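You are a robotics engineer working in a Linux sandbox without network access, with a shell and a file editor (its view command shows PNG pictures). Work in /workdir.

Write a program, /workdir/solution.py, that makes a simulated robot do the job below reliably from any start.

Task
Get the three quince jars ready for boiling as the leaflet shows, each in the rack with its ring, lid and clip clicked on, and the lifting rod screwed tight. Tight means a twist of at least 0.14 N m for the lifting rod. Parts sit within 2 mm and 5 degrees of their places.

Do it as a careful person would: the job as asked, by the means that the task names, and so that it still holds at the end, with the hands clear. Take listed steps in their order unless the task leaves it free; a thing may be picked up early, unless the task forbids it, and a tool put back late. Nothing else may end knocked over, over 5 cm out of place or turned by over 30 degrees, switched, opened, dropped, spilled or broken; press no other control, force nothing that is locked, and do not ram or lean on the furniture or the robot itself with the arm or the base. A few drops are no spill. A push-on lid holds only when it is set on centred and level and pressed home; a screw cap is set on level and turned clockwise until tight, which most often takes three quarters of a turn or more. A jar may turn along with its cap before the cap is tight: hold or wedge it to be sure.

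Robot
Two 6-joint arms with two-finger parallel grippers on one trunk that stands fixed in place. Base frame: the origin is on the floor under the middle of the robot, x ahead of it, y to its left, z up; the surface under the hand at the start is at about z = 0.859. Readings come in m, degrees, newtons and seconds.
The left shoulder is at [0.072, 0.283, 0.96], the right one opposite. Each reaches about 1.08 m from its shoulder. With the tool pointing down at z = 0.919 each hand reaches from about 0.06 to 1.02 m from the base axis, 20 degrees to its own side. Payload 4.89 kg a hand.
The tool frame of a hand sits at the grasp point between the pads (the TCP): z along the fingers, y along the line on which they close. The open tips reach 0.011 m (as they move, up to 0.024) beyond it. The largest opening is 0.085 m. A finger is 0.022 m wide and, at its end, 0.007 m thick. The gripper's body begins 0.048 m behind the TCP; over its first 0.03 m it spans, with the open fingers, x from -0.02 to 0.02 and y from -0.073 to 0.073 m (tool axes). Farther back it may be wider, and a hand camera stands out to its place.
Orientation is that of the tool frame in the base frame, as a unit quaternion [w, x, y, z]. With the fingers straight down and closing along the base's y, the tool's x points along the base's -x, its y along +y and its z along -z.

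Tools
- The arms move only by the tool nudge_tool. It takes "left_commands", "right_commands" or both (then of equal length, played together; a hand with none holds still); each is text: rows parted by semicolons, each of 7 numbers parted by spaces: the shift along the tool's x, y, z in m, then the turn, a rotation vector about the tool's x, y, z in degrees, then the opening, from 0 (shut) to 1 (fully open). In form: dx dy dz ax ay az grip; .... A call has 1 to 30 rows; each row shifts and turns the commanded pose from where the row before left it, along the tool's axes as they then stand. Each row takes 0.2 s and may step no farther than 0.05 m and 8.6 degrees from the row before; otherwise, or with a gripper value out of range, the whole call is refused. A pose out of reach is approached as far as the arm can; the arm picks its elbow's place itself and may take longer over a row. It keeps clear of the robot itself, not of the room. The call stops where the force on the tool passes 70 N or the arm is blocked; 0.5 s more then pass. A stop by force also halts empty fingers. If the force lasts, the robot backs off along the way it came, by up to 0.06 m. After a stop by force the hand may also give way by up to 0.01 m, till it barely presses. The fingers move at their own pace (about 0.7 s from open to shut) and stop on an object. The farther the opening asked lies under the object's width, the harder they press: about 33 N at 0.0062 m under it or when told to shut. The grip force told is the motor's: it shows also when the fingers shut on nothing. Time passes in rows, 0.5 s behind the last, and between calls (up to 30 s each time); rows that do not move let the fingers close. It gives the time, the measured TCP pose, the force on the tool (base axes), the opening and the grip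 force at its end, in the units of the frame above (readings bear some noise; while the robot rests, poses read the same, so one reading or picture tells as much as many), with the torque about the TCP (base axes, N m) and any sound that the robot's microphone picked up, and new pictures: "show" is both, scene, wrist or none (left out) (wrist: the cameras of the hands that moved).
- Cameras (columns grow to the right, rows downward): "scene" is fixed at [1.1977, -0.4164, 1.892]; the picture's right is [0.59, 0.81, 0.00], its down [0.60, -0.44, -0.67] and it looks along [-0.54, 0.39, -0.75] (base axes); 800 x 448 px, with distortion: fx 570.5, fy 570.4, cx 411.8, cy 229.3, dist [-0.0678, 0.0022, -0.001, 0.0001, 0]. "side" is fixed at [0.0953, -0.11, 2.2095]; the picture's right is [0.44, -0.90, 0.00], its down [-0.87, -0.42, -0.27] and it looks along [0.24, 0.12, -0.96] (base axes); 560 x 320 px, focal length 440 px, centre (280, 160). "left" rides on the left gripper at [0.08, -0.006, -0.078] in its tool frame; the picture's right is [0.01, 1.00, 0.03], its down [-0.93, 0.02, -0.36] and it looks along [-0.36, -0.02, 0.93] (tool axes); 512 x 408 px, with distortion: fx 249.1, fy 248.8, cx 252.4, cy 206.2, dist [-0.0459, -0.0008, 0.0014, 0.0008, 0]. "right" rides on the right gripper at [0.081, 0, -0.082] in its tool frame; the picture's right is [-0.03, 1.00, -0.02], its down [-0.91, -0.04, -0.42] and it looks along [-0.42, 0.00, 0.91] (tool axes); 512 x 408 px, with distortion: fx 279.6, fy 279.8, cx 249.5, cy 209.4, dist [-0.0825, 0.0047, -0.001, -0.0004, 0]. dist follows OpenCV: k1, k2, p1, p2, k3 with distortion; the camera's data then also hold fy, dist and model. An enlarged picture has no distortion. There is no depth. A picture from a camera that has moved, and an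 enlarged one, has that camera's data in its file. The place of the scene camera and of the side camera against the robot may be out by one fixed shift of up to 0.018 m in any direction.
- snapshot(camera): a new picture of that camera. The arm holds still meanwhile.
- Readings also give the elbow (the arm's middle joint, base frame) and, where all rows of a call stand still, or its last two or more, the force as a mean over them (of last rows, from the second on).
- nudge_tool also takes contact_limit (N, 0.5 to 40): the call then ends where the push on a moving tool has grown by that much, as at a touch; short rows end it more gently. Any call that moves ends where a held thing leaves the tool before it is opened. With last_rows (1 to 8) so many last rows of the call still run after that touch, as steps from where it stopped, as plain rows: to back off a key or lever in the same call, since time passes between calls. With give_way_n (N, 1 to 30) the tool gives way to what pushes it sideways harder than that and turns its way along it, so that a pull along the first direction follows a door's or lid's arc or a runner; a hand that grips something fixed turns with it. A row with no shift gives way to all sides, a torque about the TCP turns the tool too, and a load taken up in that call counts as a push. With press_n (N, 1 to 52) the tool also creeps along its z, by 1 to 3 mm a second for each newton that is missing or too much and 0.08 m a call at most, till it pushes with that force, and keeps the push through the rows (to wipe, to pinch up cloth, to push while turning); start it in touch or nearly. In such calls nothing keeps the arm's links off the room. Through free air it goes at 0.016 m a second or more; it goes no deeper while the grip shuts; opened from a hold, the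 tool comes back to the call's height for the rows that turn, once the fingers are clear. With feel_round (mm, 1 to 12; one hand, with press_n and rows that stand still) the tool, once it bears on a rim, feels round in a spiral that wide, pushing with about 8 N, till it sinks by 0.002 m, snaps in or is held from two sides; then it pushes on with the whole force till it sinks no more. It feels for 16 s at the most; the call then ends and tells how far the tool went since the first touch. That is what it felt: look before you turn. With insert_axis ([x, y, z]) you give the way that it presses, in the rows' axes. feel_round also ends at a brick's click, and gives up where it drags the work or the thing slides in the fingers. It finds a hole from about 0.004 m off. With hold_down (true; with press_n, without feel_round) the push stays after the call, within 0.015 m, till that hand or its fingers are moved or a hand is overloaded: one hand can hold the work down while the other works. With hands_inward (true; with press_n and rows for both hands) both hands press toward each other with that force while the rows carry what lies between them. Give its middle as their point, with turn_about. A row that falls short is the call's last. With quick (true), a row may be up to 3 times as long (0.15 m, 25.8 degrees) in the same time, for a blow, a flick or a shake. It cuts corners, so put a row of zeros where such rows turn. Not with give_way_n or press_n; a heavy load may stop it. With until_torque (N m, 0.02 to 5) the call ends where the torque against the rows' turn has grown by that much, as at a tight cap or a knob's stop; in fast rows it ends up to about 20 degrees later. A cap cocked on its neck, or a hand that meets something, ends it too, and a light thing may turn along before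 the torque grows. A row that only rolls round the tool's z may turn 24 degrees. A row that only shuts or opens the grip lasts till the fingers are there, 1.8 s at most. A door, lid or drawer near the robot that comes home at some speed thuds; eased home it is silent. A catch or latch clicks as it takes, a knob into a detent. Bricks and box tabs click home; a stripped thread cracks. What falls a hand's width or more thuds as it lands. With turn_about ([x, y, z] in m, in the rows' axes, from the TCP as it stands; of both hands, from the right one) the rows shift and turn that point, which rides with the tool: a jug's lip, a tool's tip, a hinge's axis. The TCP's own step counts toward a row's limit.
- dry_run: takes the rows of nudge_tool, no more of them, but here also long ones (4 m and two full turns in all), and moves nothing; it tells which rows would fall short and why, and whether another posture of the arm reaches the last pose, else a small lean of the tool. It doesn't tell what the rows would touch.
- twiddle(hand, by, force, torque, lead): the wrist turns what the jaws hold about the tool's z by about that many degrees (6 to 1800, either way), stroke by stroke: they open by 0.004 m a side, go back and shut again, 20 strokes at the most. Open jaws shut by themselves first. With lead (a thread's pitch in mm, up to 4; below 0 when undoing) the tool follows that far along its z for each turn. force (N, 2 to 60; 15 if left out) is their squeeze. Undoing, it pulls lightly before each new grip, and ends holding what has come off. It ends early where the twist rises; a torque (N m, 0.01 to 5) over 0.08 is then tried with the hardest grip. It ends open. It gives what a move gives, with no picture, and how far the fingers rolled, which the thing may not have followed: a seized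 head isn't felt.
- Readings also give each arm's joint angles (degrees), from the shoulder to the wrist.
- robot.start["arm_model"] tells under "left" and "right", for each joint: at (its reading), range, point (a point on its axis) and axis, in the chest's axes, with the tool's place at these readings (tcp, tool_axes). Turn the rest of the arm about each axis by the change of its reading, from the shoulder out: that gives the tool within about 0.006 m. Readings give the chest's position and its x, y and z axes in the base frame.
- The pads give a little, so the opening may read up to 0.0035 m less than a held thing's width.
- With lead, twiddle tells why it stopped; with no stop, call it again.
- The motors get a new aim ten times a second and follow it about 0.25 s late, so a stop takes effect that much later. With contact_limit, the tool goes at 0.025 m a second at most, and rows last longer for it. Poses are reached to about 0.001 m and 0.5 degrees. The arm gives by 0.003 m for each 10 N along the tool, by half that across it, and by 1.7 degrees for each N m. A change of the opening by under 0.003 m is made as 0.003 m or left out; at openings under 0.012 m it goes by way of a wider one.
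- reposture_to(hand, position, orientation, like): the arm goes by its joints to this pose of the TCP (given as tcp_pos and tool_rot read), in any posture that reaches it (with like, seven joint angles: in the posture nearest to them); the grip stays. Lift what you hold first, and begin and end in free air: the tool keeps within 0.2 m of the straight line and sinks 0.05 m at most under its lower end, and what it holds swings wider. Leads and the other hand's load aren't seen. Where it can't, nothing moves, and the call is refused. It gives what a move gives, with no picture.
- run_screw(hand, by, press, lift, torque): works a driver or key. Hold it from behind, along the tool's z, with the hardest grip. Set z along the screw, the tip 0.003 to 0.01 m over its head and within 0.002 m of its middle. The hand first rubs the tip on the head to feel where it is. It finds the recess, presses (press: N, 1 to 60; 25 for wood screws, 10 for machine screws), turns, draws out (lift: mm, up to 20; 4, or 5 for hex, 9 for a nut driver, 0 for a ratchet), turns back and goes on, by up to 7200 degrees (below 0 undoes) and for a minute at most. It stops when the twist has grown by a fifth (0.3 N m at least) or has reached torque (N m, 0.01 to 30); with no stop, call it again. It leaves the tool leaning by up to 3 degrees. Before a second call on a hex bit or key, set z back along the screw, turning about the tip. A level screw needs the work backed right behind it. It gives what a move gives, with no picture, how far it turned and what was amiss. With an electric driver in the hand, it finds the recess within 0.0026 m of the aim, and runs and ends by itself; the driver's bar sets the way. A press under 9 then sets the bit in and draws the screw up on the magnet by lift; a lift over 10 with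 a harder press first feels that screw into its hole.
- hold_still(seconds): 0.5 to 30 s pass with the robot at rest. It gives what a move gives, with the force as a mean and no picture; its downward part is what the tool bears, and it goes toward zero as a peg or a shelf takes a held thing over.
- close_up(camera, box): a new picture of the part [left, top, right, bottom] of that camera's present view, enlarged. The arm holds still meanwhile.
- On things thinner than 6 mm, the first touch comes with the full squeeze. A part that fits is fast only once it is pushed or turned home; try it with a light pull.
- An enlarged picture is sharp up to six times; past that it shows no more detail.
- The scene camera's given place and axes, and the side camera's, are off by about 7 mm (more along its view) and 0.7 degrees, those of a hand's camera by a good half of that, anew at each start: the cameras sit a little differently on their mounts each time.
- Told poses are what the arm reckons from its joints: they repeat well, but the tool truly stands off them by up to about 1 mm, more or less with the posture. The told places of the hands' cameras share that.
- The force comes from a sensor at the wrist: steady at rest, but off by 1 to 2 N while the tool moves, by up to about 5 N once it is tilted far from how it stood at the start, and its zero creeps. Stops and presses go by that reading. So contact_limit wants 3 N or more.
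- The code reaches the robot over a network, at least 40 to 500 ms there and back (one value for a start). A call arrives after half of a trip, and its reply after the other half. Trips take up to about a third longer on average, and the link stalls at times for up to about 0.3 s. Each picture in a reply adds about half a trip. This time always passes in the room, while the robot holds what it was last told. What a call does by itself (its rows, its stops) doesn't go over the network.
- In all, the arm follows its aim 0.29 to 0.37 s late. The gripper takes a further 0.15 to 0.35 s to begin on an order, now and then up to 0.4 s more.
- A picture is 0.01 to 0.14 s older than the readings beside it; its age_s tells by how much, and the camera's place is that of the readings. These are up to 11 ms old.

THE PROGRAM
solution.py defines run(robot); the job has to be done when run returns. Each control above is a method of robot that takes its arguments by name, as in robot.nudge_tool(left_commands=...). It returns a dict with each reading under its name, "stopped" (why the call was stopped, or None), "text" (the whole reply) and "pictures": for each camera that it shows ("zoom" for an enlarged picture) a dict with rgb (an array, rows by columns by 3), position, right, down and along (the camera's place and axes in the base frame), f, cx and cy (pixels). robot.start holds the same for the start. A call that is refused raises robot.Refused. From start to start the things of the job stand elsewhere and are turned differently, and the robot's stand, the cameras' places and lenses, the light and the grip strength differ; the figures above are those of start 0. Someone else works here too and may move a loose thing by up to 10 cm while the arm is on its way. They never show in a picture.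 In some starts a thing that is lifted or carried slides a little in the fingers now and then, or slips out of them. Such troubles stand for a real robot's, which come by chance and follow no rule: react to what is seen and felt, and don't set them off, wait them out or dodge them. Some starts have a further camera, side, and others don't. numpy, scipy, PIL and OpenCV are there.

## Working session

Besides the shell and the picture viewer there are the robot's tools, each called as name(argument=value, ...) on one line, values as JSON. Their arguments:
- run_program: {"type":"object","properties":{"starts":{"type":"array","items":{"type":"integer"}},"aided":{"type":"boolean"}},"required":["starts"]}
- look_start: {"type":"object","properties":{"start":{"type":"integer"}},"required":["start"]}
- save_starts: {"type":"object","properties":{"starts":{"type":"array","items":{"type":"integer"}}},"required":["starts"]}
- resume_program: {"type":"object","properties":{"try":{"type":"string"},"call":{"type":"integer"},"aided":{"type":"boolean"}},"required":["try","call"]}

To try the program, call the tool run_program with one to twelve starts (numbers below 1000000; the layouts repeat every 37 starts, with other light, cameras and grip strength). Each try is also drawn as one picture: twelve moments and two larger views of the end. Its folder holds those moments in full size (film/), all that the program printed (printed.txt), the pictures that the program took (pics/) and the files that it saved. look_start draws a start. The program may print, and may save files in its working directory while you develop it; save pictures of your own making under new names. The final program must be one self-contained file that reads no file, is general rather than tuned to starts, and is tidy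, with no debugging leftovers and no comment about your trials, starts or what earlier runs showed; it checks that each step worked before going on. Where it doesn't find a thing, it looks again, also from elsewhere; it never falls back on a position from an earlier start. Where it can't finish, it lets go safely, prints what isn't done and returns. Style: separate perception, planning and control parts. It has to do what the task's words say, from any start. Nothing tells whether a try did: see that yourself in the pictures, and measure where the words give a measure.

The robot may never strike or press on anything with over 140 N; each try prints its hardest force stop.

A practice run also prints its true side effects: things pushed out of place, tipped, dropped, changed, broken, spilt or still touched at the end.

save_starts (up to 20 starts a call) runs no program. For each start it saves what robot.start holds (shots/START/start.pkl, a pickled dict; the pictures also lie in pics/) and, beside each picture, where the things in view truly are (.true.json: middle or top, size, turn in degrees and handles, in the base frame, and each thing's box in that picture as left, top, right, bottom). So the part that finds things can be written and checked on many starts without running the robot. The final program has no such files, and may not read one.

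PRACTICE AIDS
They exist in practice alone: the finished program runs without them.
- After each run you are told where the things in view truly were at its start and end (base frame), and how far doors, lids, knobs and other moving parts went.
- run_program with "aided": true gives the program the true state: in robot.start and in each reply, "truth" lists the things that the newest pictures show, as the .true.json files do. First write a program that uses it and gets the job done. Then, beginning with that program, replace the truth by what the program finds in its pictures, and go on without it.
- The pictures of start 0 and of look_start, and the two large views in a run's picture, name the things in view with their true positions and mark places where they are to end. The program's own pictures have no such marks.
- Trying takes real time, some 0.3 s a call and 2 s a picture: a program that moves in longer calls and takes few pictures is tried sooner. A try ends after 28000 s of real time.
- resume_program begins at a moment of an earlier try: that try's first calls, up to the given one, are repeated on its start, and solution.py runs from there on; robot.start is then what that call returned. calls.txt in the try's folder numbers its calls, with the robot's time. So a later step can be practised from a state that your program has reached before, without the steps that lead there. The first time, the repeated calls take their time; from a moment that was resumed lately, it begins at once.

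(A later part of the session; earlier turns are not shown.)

```bash
cd /workdir && cat dev/src/h_arm.py dev/src/i_plan.py dev/src/k_hand.py
```

```text
# ======================================================================================
# Planning: what an arm reaches, and its ways round what stands on the table
# ======================================================================================

class Arm:
    """The geometry of one arm. A tool pose is described by its place, the direction of the
    fingers and the roll of the last joint, so that ways never cross that joint's stop."""

    MAX_ROLL = 173.5

    def __init__(self, model, chest):
        points, joint_axes = np.array(model["point"]) + chest, np.array(model["axis"])
        across = joint_axes[1]
        self.base = points[0]
        self.offset = (points[5] - self.base) @ across
        self.length = sum(norm(np.cross(points[b] - points[a], across)) for a, b in ((1, 3), (3, 4)))
        self.wrist_link = abs((points[6] - points[5]) @ joint_axes[5])
        self.hand_length = abs((model["tcp"] + chest - points[5]) @ joint_axes[6])

    def wrist(self, place, fingers):
        """The direction of the wrist link, the share of the arm's length in use, and how
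        near the fingers come to the singular direction."""
        centre = place - fingers * self.hand_length - self.base
        swing = np.degrees(np.arcsin(np.clip(self.offset / norm(centre[:2]), -1, 1)))
        across = direction(heading(centre) - swing + 90)
        link = unit(np.cross(fingers, across))
        stretch = norm(centre - across * self.offset - link * self.wrist_link) / self.length
        return link, stretch, abs(fingers @ across)

    def roll(self, T):
        link = self.wrist(T[:3, 3], T[:3, 2])[0]
        return np.degrees(np.arctan2(-link @ T[:3, 1], -link @ T[:3, 0]))

    def pose(self, place, fingers, roll):
        link = self.wrist(place, fingers)[0]
        return pose(axes(fingers, x=-link) @ rot(EZ, -roll), place)

    def reaches(self, T):
        _, stretch, singular = self.wrist(T[:3, 3], T[:3, 2])
        return 0.22 < stretch < 0.985 and singular < 0.93 and abs(self.roll(T)) < self.MAX_ROLL

    def between(self, a, b):
        """Poses on the way from a to b, near enough to each other for one row each."""
        rolls = self.roll(a), self.roll(b)
        turn = abs(rolls[1] - rolls[0]) + angle_between(a[:3, 2], b[:3, 2])
        turn = min(turn, norm(rotvec(a[:3, :3].T @ b[:3, :3]))) if turn < 120 else turn
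        count = int(max(norm(b[:3, 3] - a[:3, 3]) / 0.044, turn / 7.5)) + 1
        return [self.pose(a[:3, 3] * (1 - k) + b[:3, 3] * k, unit(a[:3, 2] * (1 - k) + b[:3, 2] * k),
                          rolls[0] * (1 - k) + rolls[1] * k) for k in np.arange(1, count + 1) / count]


class Setback(Exception):
    """A step could not be planned or did not work. It may be tried again."""


@dataclass
class Load:
    """A part in a hand. T is its pose in the tool frame, and `source` the pose that it lay in."""

    part: Part
    grip: Grip
    T: np.ndarray
    width: float
    source: np.ndarray
    setbacks: int = 0


def crowding(room):
    """The cost of leaving no more room than this."""
    return 6 * np.exp(-room / (3 * MM)) + np.exp(-room / (15 * MM))


class Planner:
    """Chooses poses and ways. A hand that travels is over everything but the `tall` points."""

    TRAVEL_HEIGHT = 0.125
    MARGIN = 0.025

    def __init__(self):
        self.table = NOMINAL_TABLE
        self.tall = np.empty((0, 3))

    def note_tall(self, points):
        points = np.vstack([self.tall, points[points[:, 2] > self.table + self.TRAVEL_HEIGHT - 0.01]])
        self.tall = points[np.unique(np.round(points / 0.008), axis=0, return_index=True)[1]]

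    def forget_tall(self, points):
        self.tall = self.tall[cKDTree(points).query(self.tall)[0] > 0.02]

    def headroom(self, hand, T):
        return apply(T, box_cloud(hand.boxes))[:, 2].min() - self.table - self.TRAVEL_HEIGHT

    def raised(self, hand, T, way=EZ):
        """The pose, moved that way as far as is needed to be at travelling height."""
        return shifted(T, way / way[2] * max(-self.headroom(hand, T), 0))

    def room(self, hand, T):
        other = apply(hand.other.aim, box_cloud(hand.other.boxes))
        return clearance(T, hand.boxes, np.vstack([self.tall, other]))

    def free(self, hand, T):
        return hand.arm.reaches(T) and self.room(hand, T) > self.MARGIN

    def route(self, hand, goal):
        """Poses that lead up, across and to the goal, by a detour where there is need."""
        ends = [self.raised(hand, T) for T in (hand.aim, goal)]
        wanted = min(self.MARGIN, *(self.room(hand, T) for T in ends)) - 5 * MM
        detours = itertools.product((0, -0.05, -0.12), (0, 0.1 * hand.side), (0, 0.06, 0.2))
        for detour in sorted(detours, key=norm):
            stops = [ends[0], *(shifted(T, detour) for T in ends if any(detour)), ends[1]]
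            way = [self.raised(hand, T) for a, b in zip(stops, stops[1:]) for T in hand.arm.between(a, b)]
            if all(self.room(hand, T) > wanted for T in way):
                return [ends[0], *way, goal]
        raise Setback(f"the {hand.name} hand has no free way")

    def vantage(self, hand, poses, point):
        """The poses, swung together about the point and lifted till all are free, or none."""
        hinge = np.cross(EZ, hand.arm.base - point)
        changes = itertools.product(range(0, 31, 5), np.arange(0, 0.19, 0.03))
        for lean, lift in sorted(changes, key=lambda change: change[0] / 200 + change[1]):
            moved = [self.raised(hand, shifted(turned(T, rot(hinge, lean), point), EZ * lift)) for T in poses]
            if all(self.free(hand, T) for T in moved):
                return moved
        return []

    def side_view(self, hand, point, headings, slant, nearest, obstacles):
        """A pose that looks down at the point at a slant, from the first of the headings that
        has a clear line of sight, else from the first that is in reach; or None."""
        lean = slant - angle_between(hand.mount[:3, 2], EZ)

        def blocked(towards):
            along = (obstacles - point) @ rot(EZ, towards) @ rot(EY, slant)
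            return ((along[:, 2] > 0.02) & (norm(along[:, :2]) < 0.015)).sum() > 3

        for towards in sorted(headings, key=blocked):
            R = rot(EZ, towards + 180) @ rot(EY, -lean) @ DOWN
            T = hand.viewpoint(point, R, nearest)
            T = self.raised(hand, T, -(T @ hand.mount)[:3, 2])
            if self.free(hand, T):
                return T
        return None

    def grip(self, hand, part, T, obstacles, later_cost):
        """The best way to pick the part up from there, as (grip, tool pose, opening).
        `later_cost` tells how awkward a grip will be for fitting the part."""
        options = []
        for grip in part.grips:
            goal = T @ grip.T
            lean = angle_between(goal[:3, 2], -EZ)
            if lean < 5:
                goal = turned(goal, rot(np.cross(EZ, goal[:3, 2]), lean),
                              apply(goal, EZ * tip_reach(grip.width)))
            if lean < 52 and hand.arm.reaches(goal) and hand.arm.reaches(backed(goal, 0.11)):
                cost = grip.cost + lean / 30 + abs(hand.arm.roll(goal)) / 300
                options += [(cost + rank / 2, grip, goal, grip.width + 2 * gap)
                            for rank, gap in enumerate(grip.gaps)]
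        least, best = crowding(-4 * MM), None
        for cost, grip, goal, opening in sorted(options, key=lambda option: option[0]):
            if cost >= least:
                break
            boxes = np.vstack([gripper_boxes(grip.width)[:2], gripper_boxes(opening)])
            lifted = shifted(goal, EZ * 4 * MM)
            cost += crowding(min(clearance(lifted, boxes, obstacles, 0.02),
                                 clearance(goal, boxes, self.tall) - 0.012,
                                 apply(lifted, box_cloud(boxes))[:, 2].min() - self.table))
            if cost < least:
                cost += later_cost(grip)
            if cost < least:
                least, best = cost, (grip, goal, opening)
        if best is None:
            raise Setback(f"there is no room to grip the {part.name}")
        return best

    def handover(self, giver, placing, rack):
        """How the other hand takes the load over, with the hands in a V over the giver's side of
        the table. Returns the giver's pose and the other hand's grip."""
        load, taker = giver.load, giver.other
        fingers = box_cloud(np.vstack([gripper_boxes(load.width + gap) for gap in (0, 0.016)]))
        options = []
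        for grip in load.part.grips:
            X = load.T @ grip.T
            if grip.placing == placing and angle_between(X[:3, 2], EZ) > 50:
                room = clearance(X, gripper_boxes(grip.width + 2 * grip.gaps[0]), fingers)
                if room > 2 * MM:
                    options.append((grip.cost + crowding(room), grip, X))
        layouts = itertools.product((0, -20, 20, -40, 40), (0, -0.06, 0.06, -0.12, -0.18),
                                    (0, -0.06, -0.12, -0.2), (0, 0.1, 0.2))
        options = [(cost + abs(swing) / 60 + 8 * norm(offset), grip, X, swing, offset)
                   for swing, *offset in layouts
                   for cost, grip, X in sorted(options, key=lambda option: option[0])[:12]]
        for _, grip, X, swing, (x, y, z) in sorted(options, key=lambda option: option[0]):
            R = axes(-EZ, x=direction(swing - 90 * giver.side)) @ axes(EZ + X[:3, 2], x=EZ - X[:3, 2]).T
            T = pose(R, rack.centre + [x, giver.side * (0.2 + y), 0])
            T = shifted(T, EZ * (z + 0.01 - min(self.headroom(giver, T), self.headroom(taker, T @ X))))
            if all(hand.arm.reaches(P) and abs(hand.arm.roll(P)) < 150
                   and clearance(P, hand.boxes, self.tall) > self.MARGIN
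                   for hand, goal in ((giver, T), (taker, T @ X)) for P in (goal, backed(goal, 0.08))):
                return T, grip
        raise Setback(f"there is no way to hand the {load.part.name} over")

    def placing(self, hand, load, seat, obstacles):
        """The turn that this hand would give the load on its seat, as (cost, turn or None).
        Where there is room and reach, it is that of the leaflet."""
        grip = load.grip if load.grip.placing else load.part.grips[0]
        tool = inverse(load.T) if load.grip.placing else grip.T
        boxes = gripper_boxes(grip.width + 2 * grip.gaps[0])
        rise = self.table + self.TRAVEL_HEIGHT - apply(seat, load.part.shape.cloud)[:, 2].min()
        options = [(np.inf, None)]
        for yaw in range(0, 360, 5):
            turn = pose(rot(EZ, yaw))
            goal = seat @ turn @ tool
            roll = abs(hand.arm.roll(goal))
            if roll < 171 and hand.arm.reaches(goal) and hand.arm.reaches(shifted(goal, EZ * rise)):
                room = min(clearance(goal, boxes, obstacles), clearance(goal, boxes, self.tall) - 0.012)
                if room > 2 * MM:
                    cost = abs(wrap(yaw, load.part.period)) / 5 + crowding(room) + roll / 200
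                    options.append((cost, turn))
        return min(options, key=lambda option: option[0])


# ======================================================================================
# Control: the two hands
# ======================================================================================

PARKING_HEIGHT = NOMINAL_TABLE + 0.36


class Astray(Setback):
    """A part is not where it should be, but near this place."""

    def __init__(self, part, place, how):
        super().__init__(f"the {part.name} {how}")
        self.part, self.place = part, place


class Missing(Setback):
    """A part was not found, however wide the search."""


class RackMoved(Setback):
    """The rack has to be looked for again."""


class Link:
    """The robot, its newest readings, and whether it has heard something click."""

    def __init__(self, robot):
        self.robot = robot
        self.reply = robot.start
        self.clicked = False

    def call(self, tool, **arguments):
        reply = getattr(self.robot, tool)(**arguments)
        if "left_tcp_pos" in reply:
            self.reply = reply
        self.clicked |= bool(re.search(r"heard.*(snap|click)", reply["text"]))
        return reply


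class Hand:
    """One arm with its gripper and camera. `aim` follows the pose that was last commanded."""

    def __init__(self, link, planner, name):
        self.link, self.planner, self.name = link, planner, name
        self.side = 1 if name == "left" else -1
        self.aim = self.tool
        self.opening = min(self.width, FULL_OPENING)
        start = link.robot.start
        self.arm = Arm(start["arm_model"][name], np.array(start["chest position"]))
        self.other = None
        self.load = None
        self.fix = np.eye(4)
        self.lens = View(start["pictures"][name])
        self.mount = inverse(self.tool) @ self.lens.told

    def read(self, what):
        return np.array(self.link.reply[f"{self.name}_{what}"], float)

    @property
    def tool(self):
        R = Rotation.from_quat(np.roll(self.read("tool_rot"), -1)).as_matrix()
        return pose(R, self.read("tcp_pos"))

    @property
    def width(self):
        return float(self.read("grip_width"))

    @property
    def boxes(self):
        """Boxes that cover the hand and its load."""
        boxes = gripper_boxes(self.width)
        if self.load:
            cloud = apply(self.load.T, self.load.part.shape.cloud)
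            boxes = np.vstack([boxes, [[cloud.min(0), cloud.max(0)]]])
        return boxes

    def rows(self, goals, step, turn):
        """The straight way through the goals, as (row, pose after it)."""
        rows, last = [], self.aim
        for goal in goals:
            start = last
            shift, spin = goal[:3, 3] - start[:3, 3], rotvec(start[:3, :3].T @ goal[:3, :3])
            count = int(np.ceil(max(norm(shift) / step, norm(spin) / turn, 1)))
            for share in np.arange(1, count + 1) / count:
                here = pose(start[:3, :3] @ rot(spin, norm(spin) * share),
                            start[:3, 3] + shift * share)
                change = inverse(last) @ here
                numbers = [*change[:3, 3], *rotvec(change[:3, :3]), self.opening / FULL_OPENING]
                rows.append((" ".join(f"{n:.6f}" for n in numbers), here))
                last = here
        return rows

    def move(self, *goals, step=0.049, turn=8.5, opening=None, **options):
        """Goes through the goals; returns why it was stopped, or None."""
        if opening is not None:
            self.opening = float(np.clip(opening, 0, FULL_OPENING))
        rows = self.rows(goals, step, turn)
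        for first in range(0, len(rows), 30):
            batch = rows[first:first + 30]
            commands = {f"{self.name}_commands": ";".join(row for row, _ in batch)}
            stopped = self.link.call("nudge_tool", **commands, **options)["stopped"]
            self.aim = batch[-1][1]
            lag = inverse(self.aim) @ self.tool
            if stopped or norm(lag[:3, 3]) > 1.5 * MM or norm(rotvec(lag[:3, :3])) > 0.6:
                self.aim = self.tool
            if self.load and self.width < 0.4 * self.load.width or "left the tool" in (stopped or ""):
                self.lose_load()
            if stopped:
                return stopped
        return None

    def lose_load(self):
        load, self.load = self.load, None
        if load:
            raise Astray(load.part, load.part.middle(self.tool @ load.T), "slipped out of the fingers")

    def travel(self, goal, opening=None):
        """Goes to the goal over and round what is on the table."""
        stopped = self.move(*self.planner.route(self, goal), step=0.025 if self.load else 0.049,
                            opening=opening)
        if stopped:
            raise Setback(f"the {self.name} hand was {stopped}")

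    def park(self):
        """Makes room for the other hand."""
        goal = pose(DOWN, [0.42, 0.42 * self.side, PARKING_HEIGHT])
        if self.load:
            self.travel(pose(self.aim[:3, :3], [min(self.aim[0, 3], 0.6), 0.36 * self.side, self.aim[2, 3]]))
        elif apart(self.aim, goal, circle(0.1)) > 0.01 or self.opening < FULL_OPENING:
            self.travel(goal, FULL_OPENING)

    def feel(self, goal, step=5 * MM, limit=4):
        """Goes straight to the goal, the last centimetre in small steps; tells whether it touched."""
        way = goal[:3, 3] - self.aim[:3, 3]
        goals = [shifted(goal, -unit(way) * back) for back in np.arange(0, min(norm(way), 0.01) + 1e-6, step)]
        return self.move(*goals[::-1], contact_limit=limit) is not None

    def withdraw(self):
        """Goes to travelling height: back along the fingers, or straight up with a load."""
        way = -self.aim[:3, 2] if self.aim[2, 2] < -0.5 and not self.load else EZ
        if self.planner.headroom(self, self.aim) < -MM:
            self.move(shifted(self.aim, way * 3 * MM), shifted(self.aim, way * 10 * MM),
                      self.planner.raised(self, shifted(self.aim, way * 10 * MM), way), step=0.02)

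    def settle(self, goal):
        """Works off what is left between the measured pose and the goal."""
        for _ in range(3):
            miss = inverse(self.tool) @ goal
            shift, turn = miss[:3, 3], rotvec(miss[:3, :3])
            if norm(shift[:2]) < 0.55 * MM and norm(turn) < 0.5:
                return
            self.move(self.aim @ small_pose(0.6 * np.r_[shift, np.radians(turn)]))

    def press_till_click(self):
        """Pushes down, harder and harder; tells whether something has clicked."""
        for force in (15, 25, 35, 44, 52):
            if not self.link.clicked:
                self.move(*[self.aim] * 5, press_n=force, insert_axis=(-self.aim[2, :3]).tolist())
        return self.link.clicked

    def twiddle(self, **options):
        """Turns what stands between the fingers, stroke by stroke; returns why it was stopped."""
        stopped = self.link.call("twiddle", hand=self.name, **options)["stopped"]
        self.aim, self.opening = self.tool, self.width
        return stopped

    def tighten(self, twist):
        """Turns what stands between the fingers clockwise, bearing down on it so that its base
        can't turn along, and lets go; tells whether it came to this twist."""
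        opening = self.opening
        self.move(*self.arm.between(self.aim, self.arm.pose(self.aim[:3, 3], -EZ, 45)))
        self.grip(0)
        self.move(*[self.aim] * 5, press_n=12)
        rest, tight = self.read("torque")[2], False
        for _ in range(6):
            if not tight:
                missing = twist - abs(self.read("torque")[2] - rest)
                stopped = self.move(self.aim @ pose(rot(EZ, 15)), turn=0.75, press_n=12,
                                    until_torque=max(missing, 0.03))
                tight = stopped is not None
        self.grip(opening)
        return tight

    def grip(self, opening):
        self.move(self.aim, opening=opening)
        return self.width

    def release(self):
        load, self.load = self.load, None
        self.grip(max(self.width, load.grip.width) + 2 * max(load.grip.gaps[0], 4 * MM))

    def look(self, point=None, radius=None):
        """A picture of the ball of this radius around the point, or of the whole view."""
        size = self.lens.size
        middle = half = size / 2
        if point is not None:
            camera = self.tool @ self.mount @ self.fix
            rim = point + circle(radius, n=12) @ axes(point - camera[:3, 3]).T
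            pixels = self.lens.project(rim, camera)
            half = size / 2 * np.clip((np.ptp(pixels, axis=0) / size).max(), 1 / 6, 1)
            middle = np.clip((pixels.min(0) + pixels.max(0)) / 2, half, size - half)
        box = [int(round(n)) for n in (*(middle - half), *(middle + half))]
        picture = self.link.call("close_up", camera=self.name, box=box)["pictures"]["zoom"]
        return View(picture, self.fix, [(self.tool, gripper_boxes(self.width)[:-2]),
                                        (self.other.tool, gripper_boxes(self.other.width))])

    def viewpoint(self, point, R, distance):
        """The tool pose of orientation R whose camera has the point in the middle."""
        camera = pose(R) @ self.mount
        return pose(R, point - camera[:3, 2] * distance - camera[:3, 3])
```

```bash
cd /workdir && cat dev/src/m_lookout.py
```

```text
# ======================================================================================
# Control: taking the cameras where they are needed
# ======================================================================================

@dataclass
class Sighting:
    """A loose part as a hand has seen it from near by."""

    hand: Hand
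    part: Part
    T: np.ndarray
    views: list
    obstacles: np.ndarray


class Lookout:
    """Looks for things and keeps what it has found: the rack, the parts that are `fitted` to it
    (as part, seat and pose in the rack's frame), and `leads` to the places of loose parts."""

    def __init__(self, hands, planner):
        self.hands, self.planner = hands, planner
        self.rack = None
        self.fitted = []
        self.volumes = []
        self.leads = {}
        self.vacated = []

    def fitted_cloud(self, leave_out=None):
        """Points of the parts on all seats but one."""
        clouds = [apply(self.rack.T @ T, part.shape.cloud) for part, seat, T in self.fitted if seat != leave_out]
        return np.vstack([np.empty((0, 3)), *clouds])

    def scan_room(self):
        """Finds what stands so tall that the hands have to go round it."""
        for hand in self.hands:
            hand.move(pose(hand.aim[:3, :3], [*hand.aim[:2, 3], PARKING_HEIGHT]))
            hand.park()
        for hand in self.hands:
            for pitch, y in ((48, 0.16), (0, 0.1), (0, 0.38)):
                views = []
                for dx, dy, dz in ((0.025, 0, 0.05), (0, 0, 0), (0, 0.06, 0)):
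                    hand.travel(pose(rot(EY, -pitch) @ DOWN, [0.52 + dx, hand.side * (y + dy), PARKING_HEIGHT + dz]))
                    views.append(hand.look())
                self.planner.note_tall(stereo_points(views[1], views[::2], 0.18, 1.0))
            hand.park()

    def search_rack(self, hand):
        """The rack, as first seen from one of several places high over the table."""
        z = self.rack.centre[2] if self.rack else NOMINAL_TABLE + PLATE_HEIGHT
        hand.other.park()
        for height, y, x in itertools.product((0.32, 0.25), (0.05, 0.17, -0.07), (0.58, 0.48, 0.68)):
            over = pose(DOWN, [x, y, z + height])
            for T in self.planner.vantage(hand, [over], np.array([x, y, z])):
                hand.travel(T)
                view = hand.look()
                rack = spot_rack(view, z, self.rack.filled if self.rack else ())
                if rack and self.rack:
                    rack = refit_rack(view, rack, self.rack)
                if rack:
                    return rack
        raise Setback("the rack is not to be seen")

    def calibrate(self, hand):
        """Measures the rack, and how the hand's camera sits, from views all round."""
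        centre = (self.rack or self.search_rack(hand)).centre
        hand.other.park()
        hand.fix, views = np.eye(4), []
        for yaw, bank, pitch, x, y, distance in (
                (0, 0, 0, 0.04, 0.09, 0.31), (0, -25, 0, 0.03, 0, 0.29), (-85, 0, 0, 0, -0.05, 0.29),
                (0, 0, 0, 0.04, -0.09, 0.31), (0, 0, -20, 0.03, 0, 0.3), (85, 0, 0, 0, 0.05, 0.29),
                (0, 0, 0, 0.05, 0, 0.23)):
            R = rot(EX, hand.side * bank) @ rot(EY, pitch) @ rot(EZ, hand.side * yaw) @ DOWN
            for T in self.planner.vantage(hand, [hand.viewpoint(centre + [x, hand.side * y, 0], R, distance)], centre):
                hand.travel(T)
                views.append(hand.look(centre, 0.1))
        result = calibrate(views, centre[2])
        if result is None:
            self.rack = None
            raise Setback("the rack could not be measured")
        self.rack, hand.fix = result
        self.planner.table = self.rack.table

    def survey(self, wide=False):
        """Takes pictures of the table on both sides of the rack."""
        self.volumes, self.leads, self.vacated = [], {}, []
        rows = np.arange(-0.25, 0.3, 0.13) if wide else np.array([-0.11, 0.03, 0.17])
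        columns = np.arange(0.0, 0.62, 0.06) if wide else np.arange(0.05, 0.5, 0.06)
        for hand in self.hands[::-1]:
            hand.other.park()
            views = []
            for i, x in enumerate(rows):
                for j, y in enumerate(columns[::(-1) ** i]):
                    point = self.rack.centre + [x + 0.025 * (-1) ** j, hand.side * y, 0]
                    for T in self.planner.vantage(hand, [pose(DOWN, point + EZ * 0.2)], point):
                        hand.travel(T, FULL_OPENING)
                        views.append(hand.look())
            corners = self.rack.centre[:2] + np.array([(rows[0] - 0.13, columns[0] - 0.06),
                                                       (rows[-1] + 0.13, columns[-1] + 0.08)]) * [1, hand.side]
            self.volumes.append(EdgeVolume(views, corners.min(0), corners.max(0), self.planner.table))

    def taken(self, part):
        return [part.middle(self.rack.T @ T) for other, _, T in self.fitted if other is part]

    def strike_off(self, part, place):
        """Drops the leads to this place."""
        self.leads[part] = [lead for lead in self.leads.get(part, []) if norm(lead - place) > 0.02]

    def follow_up(self, part, place, first=True):
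        """Notes a place at which to look for such a part."""
        self.strike_off(part, place)
        self.leads[part].insert(0 if first else len(self.leads[part]), place)

    def locate(self, part):
        """Finds a loose part: by the leads, then by a new survey, then by a wider one."""
        for wide in (None, False, True):
            if wide is not None:
                self.survey(wide)
            if part not in self.leads:
                found = [entry for volume in self.volumes for entry in volume.find(part, 30, self.taken(part))]
                self.leads[part] = []
                for quality, T in sorted(found, key=lambda entry: entry[0]):
                    if quality > 0.6 and all(norm((part.middle(T) - p)[:2]) > 0.015 for p in self.vacated):
                        self.follow_up(part, part.middle(T))
                del self.leads[part][5:]
            while self.leads[part]:
                place = self.leads[part].pop(0)
                sighting = self.inspect(min(self.hands, key=lambda hand: norm(hand.arm.base - place)), part, place)
                if sighting:
                    return sighting
        raise Missing(f"no loose {part.name} is to be seen")

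    def inspect(self, hand, part, place):
        """Looks closely for such a part near the place; returns a Sighting or None."""
        table = self.planner.table
        hand.other.park()
        views = []
        poses = [pose(DOWN, [place[0] + x, place[1] + y, table + 0.185])
                 for x, y in ((0.015, -0.05), (0.07, 0), (0.015, 0.05))]
        place = np.array([*place[:2], min(place[2], table + 0.05)])
        for T in self.planner.vantage(hand, poses, place):
            hand.travel(T, FULL_OPENING)
            views.append(hand.look(place, 0.11))
        if not views:
            return None
        found = EdgeVolume(views, place[:2] - 0.08, place[:2] + 0.08, table).find(part, 18, self.taken(part))
        found = [T for quality, T in sorted(found, key=lambda entry: 4 * norm((part.middle(entry[1]) - place)[:2]) - entry[0])
                 if quality > 0.55]
        while found:
            same = [norm(part.middle(T) - part.middle(found[0])) < 0.025 for T in found]
            sighting = self.examine(hand, part, list(itertools.compress(found, same)), views)
            if sighting:
                return sighting
            found = [T for T, done in zip(found, same) if not done]
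        return None

    def examine(self, hand, part, guesses, overhead):
        """Adds views from two sides to those from overhead, and tests the guessed poses on all."""
        views, middle = list(overhead), part.middle(guesses[0])
        obstacles = surroundings(overhead, part, guesses[0], self.planner.table, self.rack.scale)
        for side in (1, -1):
            headings = [side * towards for towards in (115, 135, 95, 155, 75)]
            aside = self.planner.side_view(hand, middle, headings, 48, 0.24, obstacles)
            if aside is not None:
                hand.travel(aside)
                views.append(hand.look(middle, part.radius + 0.015))
        score, T = max((best_fit(part.shape, T, views) for T in guesses), key=lambda fit: fit[0])
        if not self.convincing(part, score, T, views):
            return None
        self.planner.forget_tall(apply(T, part.shape.cloud))
        obstacles = surroundings(overhead, part, T, self.planner.table, self.rack.scale)
        return Sighting(hand, part, T, views, np.vstack([obstacles, self.fitted_cloud()]))

    def convincing(self, part, score, T, views):
        """Whether this is a loose part, and not just a likeness in what stands in the rack."""
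        middle = part.middle(inverse(self.rack.T) @ T)
        over_seat = middle[2] - part.seat - part.shape.middle[2]
        inside = any(norm((middle - P[:3, 3])[:2]) < 0.02 and over_seat < (5 if other is part else -2) * MM
                     for other, _, P in self.fitted)
        return score > 0.45 and colour_match(part, T, views) > 0.3 and not inside

    def confirm(self, sighting):
        """Makes sure that the part still lies under the fingers."""
        hand, part, T = sighting.hand, sighting.part, sighting.T
        view = hand.look(part.middle(T), part.radius + 0.01)
        seen = fit_outline(part.shape, T, [view], 2 * MM, np.eye(6)[:2])
        if agreement(part.shape, seen, [view]) < 0.3 or apart(seen, T, part.shape.cloud) > 3 * MM:
            raise Astray(part, part.middle(T), "is no longer where it was")
        return seen

    def measure_offered(self, giver, grip):
        """Measures the load as the hand sees it that is about to take it over."""
        taker, load = giver.other, giver.load
        T = giver.tool @ load.T
        aside = unit(np.cross(giver.aim[:3, 2], EZ))
        ready = backed(T @ grip.T, 0.075)
        poses = [P for P in (shifted(ready, aside * 0.05), shifted(ready, -aside * 0.05))
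                 if self.planner.free(taker, P)]
        views = []
        for P in (*poses, ready):
            taker.travel(P, FULL_OPENING)
            views.append(taker.look(load.part.middle(T), load.part.radius + 0.02))
        views.append(giver.look(load.part.middle(T), load.part.radius + 0.02))
        return self.measure_load(giver, views)

    def measure_load(self, hand, views):
        """Brings the load's pose up to date; returns by how much it has changed."""
        load, before = hand.load, hand.load.T
        score, T = fit_held(load.part.shape, hand.tool @ load.T, hand.tool, views)
        if score < 0.3:
            hand.grip(0)
            raise Setback(f"the {load.part.name} can't be made out in the hand")
        load.T = inverse(hand.tool) @ T
        return apart(before, load.T, load.part.shape.cloud)

    def watch(self, hand, part, T, seat):
        """Views of a part at the rack, from its hand and, across the fingers, from the other one.
        Each is set right by the rack's holes, and the rack is followed if it has moved."""
        watcher, middle = hand.other, part.middle(T)
        across = heading(hand.aim[:3, 1])
        headings = sorted(watcher.side * np.arange(40, 161, 10),
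                          key=lambda a: max(abs(wrap(a - across, 180)), 20) + abs(abs(a) - 100) / 3)
        aside = self.planner.side_view(watcher, middle, headings, 55, 0.34, self.fitted_cloud(seat))
        if aside is None:
            raise Setback(f"the {watcher.name} hand can't get a view of the rack")
        if apart(aside, watcher.aim, circle(0.1)) > 0.03:
            watcher.travel(aside, FULL_OPENING)
        overviews = [viewer.look(self.rack.centre, 0.11) for viewer in (hand, watcher)]
        spotted = [spot_rack(view, self.rack.centre[2], self.rack.filled) for view in overviews]
        guess = spotted[0] or spotted[1] or self.rack
        fits = [refit_rack(view, own or guess, self.rack) for view, own in zip(overviews, spotted)]
        rack = fits[0] or fits[1]
        if rack is None or not any(spotted) and apart(rack.T, self.rack.T, SEATS) > 2.5 * MM:
            raise RackMoved("the rack is no longer where it was")
        self.rack = rack
        jars = np.array([[SEATS[other] - [0.025, 0.025, 0], SEATS[other] + [0.025, 0.025, 0.075]]
                         for other in self.rack.filled if other != seat]) * self.rack.scale
        views = [viewer.look(middle, part.radius + 0.02) for viewer in (hand, watcher)]
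        for view, rack in zip(views, fits):
            view.blockers.append((self.rack.T, jars))
            if rack:
                view.T = self.rack.T @ inverse(rack.T) @ view.T
        return views
```

```bash
cd /workdir && cat dev/src/n_job.py; cat dev/rec.py dev/dbg.py; cat dev/lg.sh dev/ed.py
```

```text
# ======================================================================================
# Control: the job
# ======================================================================================

STUD = 3
THREAD_PITCH = 1.25 * MM
SNUG = 0.1
TIGHT = 0.26


class Job:
    """The steps of the leaflet. Seats 0 to 2 are the rack's collars; the rod goes on the STUD."""

    TRIES = 8
    DETOUR = 5

    def __init__(self, robot):
        self.link, self.planner = Link(robot), Planner()
        left, right = self.hands = [Hand(self.link, self.planner, name) for name in ("left", "right")]
        left.other, right.other = right, left
        self.lookout = Lookout(self.hands, self.planner)
        self.to_do = [kind for kind in (jar, ring, lid, clip) for _ in SEATS] + [rod]
        self.seats = []
        self.felt = np.empty((0, 3))
        self.unchecked = None

    def work(self):
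        self.attempt(self.lookout.scan_room)
        for hand in self.hands:
            self.attempt(self.lookout.calibrate, hand)
        rack = self.lookout.rack
        parts = {kind: kind(rack.scale) for kind in set(self.to_do)}
        reaches = [norm(apply(rack.T, SEATS) - hand.arm.base) for hand in self.hands]
        self.seats = list(np.argsort(-np.max(reaches, 0)))
        seats = itertools.cycle(self.seats)
        while self.to_do:
            kind = self.to_do[0]
            self.felt = self.felt[:0]
            self.attempt(self.install, parts[kind], STUD if kind is rod else next(seats))
            del self.to_do[0]

    def attempt(self, step, *arguments):
        """Does a step, and after a setback gets clear and tries it again."""
        setback = None
        for _ in range(self.TRIES):
            try:
                for hand in self.hands:
                    hand.withdraw()
                if isinstance(setback, RackMoved):
                    free = min(self.hands, key=lambda hand: bool(hand.load))
                    self.lookout.rack = self.lookout.search_rack(free)
                return step(*arguments)
            except Missing:
                raise
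            except Setback as latest:
                setback = latest
                print(f"Trying again: {setback}.")
            if isinstance(setback, Astray):
                self.lookout.follow_up(setback.part, setback.place)
            if self.holder:
                self.holder.load.setbacks += 1
        raise Setback("too many tries have failed")

    @property
    def holder(self):
        return next((hand for hand in self.hands if hand.load), None)

    def finish(self):
        """Puts down what is still held and takes the hands away."""
        for hand in sorted(self.hands, key=lambda hand: hand.load is not None):
            try:
                if hand.load:
                    self.put_down(hand)
                hand.withdraw()
                hand.park()
            except (Setback, self.link.robot.Refused) as setback:
                print(f"While clearing away: {setback}.")

    def install(self, part, seat):
        if self.holder and self.holder.load.setbacks > 1:
            raise Astray(part, self.put_down(self.holder), "needs a new grip")
        if not self.unchecked:
            hand = self.pass_on(self.holder or self.pick(self.lookout.locate(part), seat), seat)
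            place = self.line_up(hand, seat)
            {"clip": self.click_on, "rod": self.screw_on}.get(part.name, self.set_on)(hand, place)
            self.unchecked = hand, inverse(self.lookout.rack.T) @ place
            hand.withdraw()
        self.check_seated(part, seat)

    def pick(self, sighting, seat):
        """Lifts the part that is to go on this seat; returns the hand that holds it."""
        def later_cost(grip):
            load = Load(part, grip, inverse(grip.T), grip.width, T)
            return min(self.plan_placing(hand, load, seat)[0], self.DETOUR) if grip.placing else 1

        hand, part, T = sighting.hand, sighting.part, sighting.T
        self.lookout.follow_up(part, part.middle(T), first=False)
        obstacles = np.vstack([sighting.obstacles, self.felt])
        grip, goal, opening = self.planner.grip(hand, part, T, obstacles, later_cost)
        hand.travel(self.planner.raised(hand, backed(goal, 0.04), -goal[:3, 2]), opening)
        if not hand.feel(backed(goal, 0.04)):
            T = self.lookout.confirm(sighting)
        self.take(hand, part, T, grip, T @ inverse(sighting.T) @ goal, T)
        self.lookout.strike_off(part, part.middle(T))
        self.lookout.vacated.append(part.middle(T))
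        hand.withdraw()
        return hand

    def take(self, hand, part, T, grip, goal, source):
        """Goes in along the fingers and shuts them. A thin part is taken with the tips down on
        what it lies on."""
        opening = hand.opening
        thin = np.ptp(part.shape.cloud[:, 2]) < 6 * MM
        touched = hand.feel(backed(goal, 0.012))
        if not touched:
            hand.settle(backed(goal, 0.012))
            left = apply(inverse(hand.tool), goal[:3, 3])[2]
            touched = (hand.feel(backed(hand.aim, -left - 5 * MM), 0.6 * MM, 3) if thin
                       else hand.feel(backed(hand.aim, -left), 2 * MM))
        if apply(inverse(hand.tool), goal[:3, 3])[2] > 5 * MM:
            tips = box_cloud(gripper_boxes(opening)[:2])
            self.felt = np.vstack([self.felt, apply(hand.tool, tips[tips[:, 2] > tips[:, 2].max() - MM])])
            hand.move(backed(hand.aim, 0.04), step=0.01)
            raise Astray(part, part.middle(T), "could not be reached")
        if touched and not thin:
            hand.move(backed(hand.aim, tip_reach(grip.width) - tip_reach(opening) + MM))
        width = hand.grip(0)
        if not max(grip.width - 5 * MM, MM / 2) < width < grip.width + 3 * MM:
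            hand.grip(opening)
            hand.move(backed(hand.aim, 0.04), step=0.01)
            raise Astray(part, part.middle(T), "did not come between the fingers as planned")
        hand.load = Load(part, grip, inverse(hand.tool) @ T, width, source)

    def pass_on(self, hand, seat):
        """Gets the load into a grip in which it can be fitted, in a hand that reaches the seat;
        returns that hand."""
        fitter = hand if hand.load.grip.placing else hand.other
        own, other = (self.plan_placing(one, hand.load, seat)[0] for one in (fitter, fitter.other))
        if other + self.DETOUR < own and seat != self.seats[-1]:
            fitter = fitter.other
        while hand is not fitter or not hand.load.grip.placing:
            if not hand.load.grip.placing:
                hand = self.hand_over(hand, placing=seat != STUD or hand.other is fitter)
            elif seat == STUD:
                hand = self.hand_over(hand, placing=False)
            else:
                hand = self.relay(hand, seat)
        return hand

    def relay(self, giver, seat):
        """Passes the load to the other hand by way of the nearest seat, which is filled last."""
        part = giver.load.part
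        place = self.line_up(giver, self.seats[-1])
        self.set_on(giver, place)
        self.lookout.follow_up(part, part.middle(place))
        giver.withdraw()
        sighting = self.lookout.inspect(giver.other, part, part.middle(place))
        if sighting is None:
            raise Astray(part, part.middle(place), "has not stayed where it was set down")
        return self.pick(sighting, seat)

    def hand_over(self, giver, placing):
        """Passes the load to the other hand, which is returned."""
        taker, load = giver.other, giver.load
        for _ in range(3):
            taker.park()
            meeting, grip = self.planner.handover(giver, placing, self.lookout.rack)
            giver.travel(meeting)
            if self.lookout.measure_offered(giver, grip) < 6 * MM:
                break
        T = giver.tool @ load.T
        goal = T @ grip.T
        taker.move(backed(goal, 0.05), opening=grip.width + 2 * grip.gaps[0])
        taker.grip(taker.opening)
        self.take(taker, load.part, T, grip, goal, load.source)
        giver.release()
        giver.move(backed(giver.aim, 0.08), step=0.015)
        return taker

    def put_down(self, hand):
        """Sets the load down where it came from, and as it lay if the grip allows; returns that place."""
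        load, place = hand.load, hand.load.part.middle(hand.load.source)
        goal = load.source @ inverse(load.T)
        if goal[2, 2] > -0.6 or not hand.arm.reaches(goal):
            goal = pose(DOWN, place - load.part.middle(pose(DOWN) @ load.T))
        hand.other.park()
        hand.travel(self.planner.raised(hand, goal))
        hand.feel(shifted(hand.aim, -EZ * (self.planner.TRAVEL_HEIGHT + 2 * MM)))
        hand.release()
        hand.withdraw()
        return place

    def seat_pose(self, part, seat):
        """Where the part belongs: on the stud, in a collar, or on the jar that stands there."""
        rack = self.lookout.rack
        place = np.zeros(3) if seat == STUD else SEATS[seat] * rack.scale
        place = next((T[:3, 3] for _, other, T in self.lookout.fitted if other == seat), place)
        return rack.T @ pose(p=[*place[:2], part.seat])

    def plan_placing(self, hand, load, seat):
        place = self.seat_pose(load.part, seat)
        return self.planner.placing(hand, load, place, self.lookout.fitted_cloud(seat))

    def line_up(self, hand, seat):
        """Brings the load close over its seat, by sight; returns the pose that it is to end in."""
        load, part, lookout = hand.load, hand.load.part, self.lookout

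        def goal():
            return self.seat_pose(part, seat) @ turn @ inverse(load.T)

        def measure():
            before = goal()
            lookout.measure_load(hand, lookout.watch(hand, part, hand.tool @ load.T, seat))
            return apart(before @ load.T, goal() @ load.T, part.shape.cloud)

        for _ in range(3):
            hand.other.park()
            turn = self.plan_placing(hand, load, seat)[1]
            if turn is None:
                raise Setback(f"there is no room to fit the {part.name}")
            hand.travel(self.planner.raised(hand, goal()))
            if measure() < 0.01:
                break
        for _ in range(4):
            entry = shifted(goal(), EZ * (part.entry + 4 * MM))
            hand.move(shifted(entry, EZ * max(hand.aim[2, 3] - entry[2, 3], 0)))
            if hand.feel(entry):
                raise Setback(f"something is in the way of the {part.name}")
            if measure() < 2.5 * MM:
                entry = shifted(goal(), EZ * (part.entry + 2 * MM))
                hand.move(entry)
                hand.settle(entry)
                return goal() @ load.T
        raise Setback(f"the {part.name} does not keep still in the fingers")

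    def lower(self, hand, place, beyond, step=1.5 * MM):
        """Goes straight down till it touches; returns how high the load has stayed over its place."""
        def height():
            return (hand.tool @ load.T)[2, 3] - place[2, 3]

        load = hand.load
        hand.move(shifted(hand.aim, -EZ * (height() + beyond)), step=step, contact_limit=4)
        return height()

    def set_on(self, hand, place):
        part = hand.load.part
        if self.lower(hand, place, (0.5 if part.name == "ring" else 3) * MM) > 3 * MM:
            raise Setback(f"the {part.name} does not go down on its seat")
        hand.release()

    def click_on(self, hand, place):
        """Presses the clip home as it is held, and failing that with the tips of the shut fingers."""
        part, self.link.clicked = hand.load.part, False
        if self.lower(hand, place, 2 * MM) > 6 * MM:
            raise Setback("the clip does not go down over the lid")
        hand.press_till_click()
        hand.release()
        if not self.link.clicked:
            hand.move(backed(hand.aim, 0.025))
            hand.grip(0)
            hand.feel(backed(hand.aim, -0.025), MM)
            if not hand.press_till_click():
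                raise Astray(part, part.middle(place), "does not click on")

    def screw_on(self, hand, place):
        """Starts the thread with the rod still held, tries it with a light pull, takes a new grip
        right over the stud and turns till the twist rises."""
        load, stud = hand.load, place[:3, 3]
        height = self.lower(hand, place, -2 * MM, MM)
        if not 3 * MM < height < 12 * MM:
            raise Setback("the rod does not come to stand on the stud")
        hand.move(*(shifted(turned(hand.aim, rot(-EZ, turn), stud), -EZ * THREAD_PITCH * turn / 360)
                    for turn in np.arange(0, hand.arm.roll(hand.aim) + 165, 8)))
        if not hand.feel(shifted(hand.aim, EZ * 5 * MM), 0.5 * MM, 3):
            raise Setback("the rod's thread has not caught")
        hand.release()
        hand.move(pose(axes(-EZ, x=hand.aim[:3, 0]), stud + EZ * (load.grip.T[2, 3] + height)))
        hand.settle(hand.aim)
        for _ in range(6):
            if hand.twiddle(by=1080, lead=THREAD_PITCH / MM, torque=SNUG) and hand.tighten(TIGHT):
                return
        raise Astray(load.part, load.part.middle(place), "does not get tight")

    def check_seated(self, part, seat):
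        """Looks whether the part that was let go has stayed in its place, and notes it as fitted.
        Clips and the rod have shown that by their click and their twist."""
        lookout, (hand, place) = self.lookout, self.unchecked
        filled = tuple({other for _, other, _ in lookout.fitted})
        if part.name not in ("clip", "rod"):
            lookout.rack.filled = tuple({*filled, seat})
            hand.grip(FULL_OPENING)
            views = lookout.watch(hand, part, lookout.rack.T @ place, seat)
            T = seated(part, lookout.rack.T @ place, views)
            if T is None:
                self.unchecked, lookout.rack.filled = None, filled
                raise Astray(part, part.middle(lookout.rack.T @ place), "does not sit right")
            place = inverse(lookout.rack.T) @ T
        self.unchecked = None
        lookout.fitted.append((part, seat, place))


def run(robot):
    cv2.setNumThreads(1)
    job = Job(robot)
    try:
        job.work()
    except (Setback, robot.Refused) as setback:
        print(f"Giving up: {setback}.")
    finally:
        job.finish()
    if job.to_do:
        print("Not fitted:", ", ".join(kind.__name__ for kind in job.to_do))
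    else:
        print("All three jars are closed in the rack, and the lifting rod is tight.")


import pickle, time, json
class Rec:
    """dev only: logs calls"""
    def __init__(s,robot):
        s.r=robot; s.start=robot.start; s.Refused=robot.Refused; s.n=0; s.f=open('log.txt','w'); s.truth=robot.start.get('truth'); s.t0=time.time(); s.truths=[]; s.pics=0
        global LOG; LOG=s
        if not all(h in s.start.get('pictures',{}) for h in ('left','right')) or 'left_tcp_pos' not in s.start:
            st=dict(robot.hold_still(seconds=0.5)); st['pictures']={h:robot.snapshot(camera=h)['pictures'][h] for h in ('left','right')}
            if 'arm_model' in s.start: st['arm_model']=s.start['arm_model']
            s.start=st; s.n=3
    def say(s,*a): print(*a,file=s.f,flush=True)
    def __getattr__(s,tool):
        def call(**kw):
            t=time.time()
            rep=getattr(s.r,tool)(**kw); s.n+=1
            h='left' if 'left_commands' in kw else 'right' if 'right_commands' in kw else kw.get('hand')
            o={k:(v.count(';')+1 if 'commands' in k else v) for k,v in kw.items()}
            line=f'#{s.n} [{time.time()-s.t0:.0f}s] t={rep.get("t")} {tool} {o}'
            if h: line+=f' p={rep[h+"_tcp_pos"]} F={rep[h+"_force"]} M={rep[h+"_torque"]} w={rep[h+"_grip_width"]} ff={rep[h+"_finger_force"]}'
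            if rep.get('stopped'): line+=' STOP: '+str(rep['stopped'])
            extra=[l for l in rep['text'].split('\n') if l and not l.startswith(('left_','right_','t:','chest','left joints','right joints','stops so far','stopped in'))]
            if extra and tool not in('close_up','snapshot'): line+=' | '+' / '.join(extra)
            s.say(line)
            if rep.get('truth'): s.truth=rep['truth']; s.truths=(s.truths+[rep['truth']])[-2:]
            return rep
        return call
def dbg(*a): LOG.say(*[np.round(x,4).tolist() if isinstance(x,(np.ndarray,float)) else x for x in a])
def tru(name,near=None):
    L=[t for t in LOG.truth if t['name']==name]
    if near is not None: L.sort(key=lambda t:norm(np.array(t['centre'])-near))
    return L


NAMES={'jar':'bottling jar','lid':'glass lid','ring':'rubber ring','rod':'lifting rod','clip':'spring clip'}
RECS=[]
def slim(v): return {k:x for k,x in v.__dict__.items() if k not in('rgb','free','edges')}
def note(kind,views=(),**kw):
    RECS.append(dict(kind=kind,n=LOG.n,views=[slim(v) for v in views],scale=JOB.lookout.rack and JOB.lookout.rack.scale,table=JOB.planner.table,**kw))
    pickle.dump(RECS,open('recs.pkl','wb'))
def true_of(part,T):
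    L=[t for tt in getattr(LOG,'truths',[])[::-1] for t in tt if t['name']==NAMES[part.name]]
    return min(L,key=lambda t:norm(np.array(t['centre'])-part.middle(T))) if L else None
def vs(part,T):
    t=true_of(part,T); s=f'at {np.round(part.middle(T),3).tolist()} tilt {angle_between(T[:3,2],EZ):.0f} yaw {heading(T[:3,0]):.0f}'
    return s+(f' ERR {np.round((part.middle(T)-t["centre"])/MM,1).tolist()} true tilt {t["tilt"]} yaw {t["yaw"]:.0f}' if t else '')
def hook(cls,name):
    def deco(f):
        old=cls[name] if isinstance(cls,dict) else getattr(cls,name)
        new=lambda *a,**k:f(old,*a,**k)
        cls.__setitem__(name,new) if isinstance(cls,dict) else setattr(cls,name,new)
    return deco
@hook(Hand,'look')
def _(old,s,*a):
    v=old(s,*a); v.n=LOG.n; v.k=LOG.pics; LOG.pics+=1; return v
@hook(Setback,'__init__')
def _(old,s,*a): old(s,*a); dbg('!! SETBACK',*a)
@hook(Job,'__init__')
def _(old,s,r):
    global JOB; JOB=s; old(s,r)
@hook(Job,'install')
def _(old,s,part,seat):
    dbg('==',part.name,int(seat),f'call {LOG.n} cpu {time.process_time():.0f}'); L=s.lookout
    note('state',rack=(L.rack.T,L.rack.scale,L.rack.filled),fitted=[(p.name,k,T) for p,k,T in L.fitted],tall=s.planner.tall,fix=[h.fix for h in s.hands],aims=[(h.aim,h.opening) for h in s.hands],leads={p.name:list(v) for p,v in L.leads.items()},todo=len(s.to_do),seats=s.seats,loaded=any(h.load for h in s.hands))
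    return old(s,part,seat)
@hook(Lookout,'inspect')
def _(old,s,hand,part,place):
    dbg('== inspect',hand.name,part.name,place); r=old(s,hand,part,place)
    if r is None: dbg('== nothing there')
    else: note('sighting',r.views,part=part.name,T=r.T,obstacles=r.obstacles,true=true_of(part,r.T))
    return r
@hook(Lookout,'convincing')
def _(old,s,part,score,T,views):
    dbg('== seen',part.name,f'score {score:.2f}',[round(float(agreement(part.shape,T,[v])),2) for v in views],f'col {colour_match(part,T,views):.2f}',vs(part,T)); note('inspect',views,part=part.name,T=T,score=score,true=true_of(part,T)); return old(s,part,score,T,views)
@hook(Lookout,'confirm')
def _(old,s,g):
    T=old(s,g); dbg('== confirm',np.round((g.part.middle(T)-g.part.middle(g.T))/MM,1)); return T
@hook(Planner,'grip')
def _(old,s,hand,part,T,obs,lc):
    g,goal,op=old(s,hand,part,T,obs,lc); dbg('== grip',f'cost {g.cost:.1f} placing {g.placing} w {g.width/MM:.0f} open {op/MM:.0f} lean {angle_between(goal[:3,2],-EZ):.0f} roll {hand.arm.roll(goal):.0f} room {clearance(shifted(goal,EZ*.004),gripper_boxes(op),obs)/MM:.1f}'); return g,goal,op
@hook(Planner,'handover')
def _(old,s,giver,*a):
    T,g=old(s,giver,*a); dbg('== handover',T[:3,3],T[:3,2],g.placing); return T,g
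@hook(globals(),'fit_held')
def _(old,shape,T0,tool,views):
    score,T=old(shape,T0,tool,views); part=[h.load.part for h in JOB.hands if h.load][0]
    dbg('== held',f'score {score:.2f}',[round(float(agreement(shape,T,[v])),2) for v in views],'d',np.round((part.middle(T)-part.middle(T0))@tool[:3,:3]/MM,1),np.round(rotvec(T[:3,:3]@T0[:3,:3].T)@tool[:3,:3],1),vs(part,T)); note('held',views,part=part.name,T=T,T0=T0,tool=tool,score=score,true=true_of(part,T)); return score,T
@hook(globals(),'spot_rack')
def _(old,view,z,filled=()):
    r=old(view,z,filled); note('spot',[view],z=z,filled=filled,T=r and r.T,known=JOB.lookout.rack and JOB.lookout.rack.T)
    if r is None: dbg('-- no rack in',view.n)
    return r
@hook(globals(),'refit_rack')
def _(old,view,guess,known):
    r=old(view,guess,known); dbg('-- rack',view.n,r and np.round((r.centre-known.centre)/MM,1)); return r
@hook(Job,'lower')
def _(old,*a,**k):
    r=old(*a,**k); dbg('== lowered, high by',round(r/MM,1)); return r
@hook(globals(),'seated')
def _(old,part,place,views):
    t=true_of(part,place); score,T=best_fit(part.shape,place,views); r=old(part,place,views)
    dbg('== SEATED',part.name,r is not None,f'free {score:.2f}',np.round((part.middle(T)-part.middle(place))/MM,1),f'{angle_between(T[:3,2],EZ):.0f}deg col {colour_match(part,T,views):.2f}','| place',vs(part,place)); note('seated',views,part=part.name,T=T,place=place,true=t)
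    return r
@hook(Job,'plan_placing')
def _(old,s,hand,load,seat):
    c,t=old(s,hand,load,seat); s.holder and dbg('-- placing',hand.name,float(c),None if t is None else round(heading(t[:3,0]))); return c,t
@hook(Job,'relay')
def _(old,s,*a): dbg('== relay'); return old(s,*a)
@hook(globals(),'run')
def _(old,robot):
    import traceback
    try: old(Rec(robot))
    except Exception: dbg(traceback.format_exc()); print('CRASH',[l for l in traceback.format_exc().split('\n') if '^^' not in l][-4:])
@hook(Job,'work')
def _(old,s):
    if LOG.start.get('t',0)<1: return old(s)
    run_,call=json.load(open('/workdir/dev/resume.json')); R=[r for r in pickle.load(open(f'/workdir/runs/{run_}/recs.pkl','rb')) if r['kind']=='state' and r['n']==call][0]
    L=s.lookout; L.rack=Rack(*R['rack']); s.planner.table=R['table']; s.planner.tall=R['tall']; parts={k.__name__:k(L.rack.scale) for k in set(s.to_do)}
    L.fitted=[(parts[n],k,T) for n,k,T in R['fitted']]
    for h,f,(a,o) in zip(s.hands,R['fix'],R['aims']): h.fix=f; h.aim=a; h.opening=o
    tr=LOG.snapshot(camera='scene')['truth']
    for n,p in parts.items(): L.leads[p]=R['leads'].get(n) or [np.array(t['centre']) for t in tr if t['name']==NAMES[n] and norm((t['centre']-L.rack.centre)[:2])>.09]
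    s.seats=R['seats']; seats=s.seats*4+[STUD]; del s.to_do[:-R['todo']]
    while s.to_do:
        s.felt=s.felt[:0]; s.attempt(s.install,parts[s.to_do[0].__name__],seats[-len(s.to_do)]); del s.to_do[0]
#!/bin/bash
# lg.sh run from_pattern nlines [all]
f=$(ls -d /workdir/runs/$1 | tail -1)/log.txt
if [ -z "$4" ]; then grep -v '^#\|^--' $f; else grep -v 'close_up' $f | sed 's/nudge_tool //;s/_commands//;s/\[[0-9]*s\] //;s/the commanded pose is now the measured one//;s/the force on the tool changed by as much as was asked/touch/' ; fi | sed -n "/$2/,\$p" | head -$3 | sed 's/ at \[[^]]*\]//;s/, /,/g' | cut -c1-${W:-170}
def sub(p,*pairs):
    p=p if p.startswith('/') else '/workdir/dev/src/'+p; s=open(p).read()
    for a,b in zip(pairs[::2],pairs[1::2]):
        assert s.count(a)==1,(p,a,s.count(a)); s=s.replace(a,b)
    open(p,'w').write(s)
def span(p,a,b,new):
    """replace from a up to (not including) b"""
    p=p if p.startswith('/') else '/workdir/dev/src/'+p; s=open(p).read(); assert s.count(a)==1,(p,a,s.count(a))
    i=s.index(a); j=s.index(b,i+1) if b else len(s); open(p,'w').write(s[:i]+new+s[j:])
```

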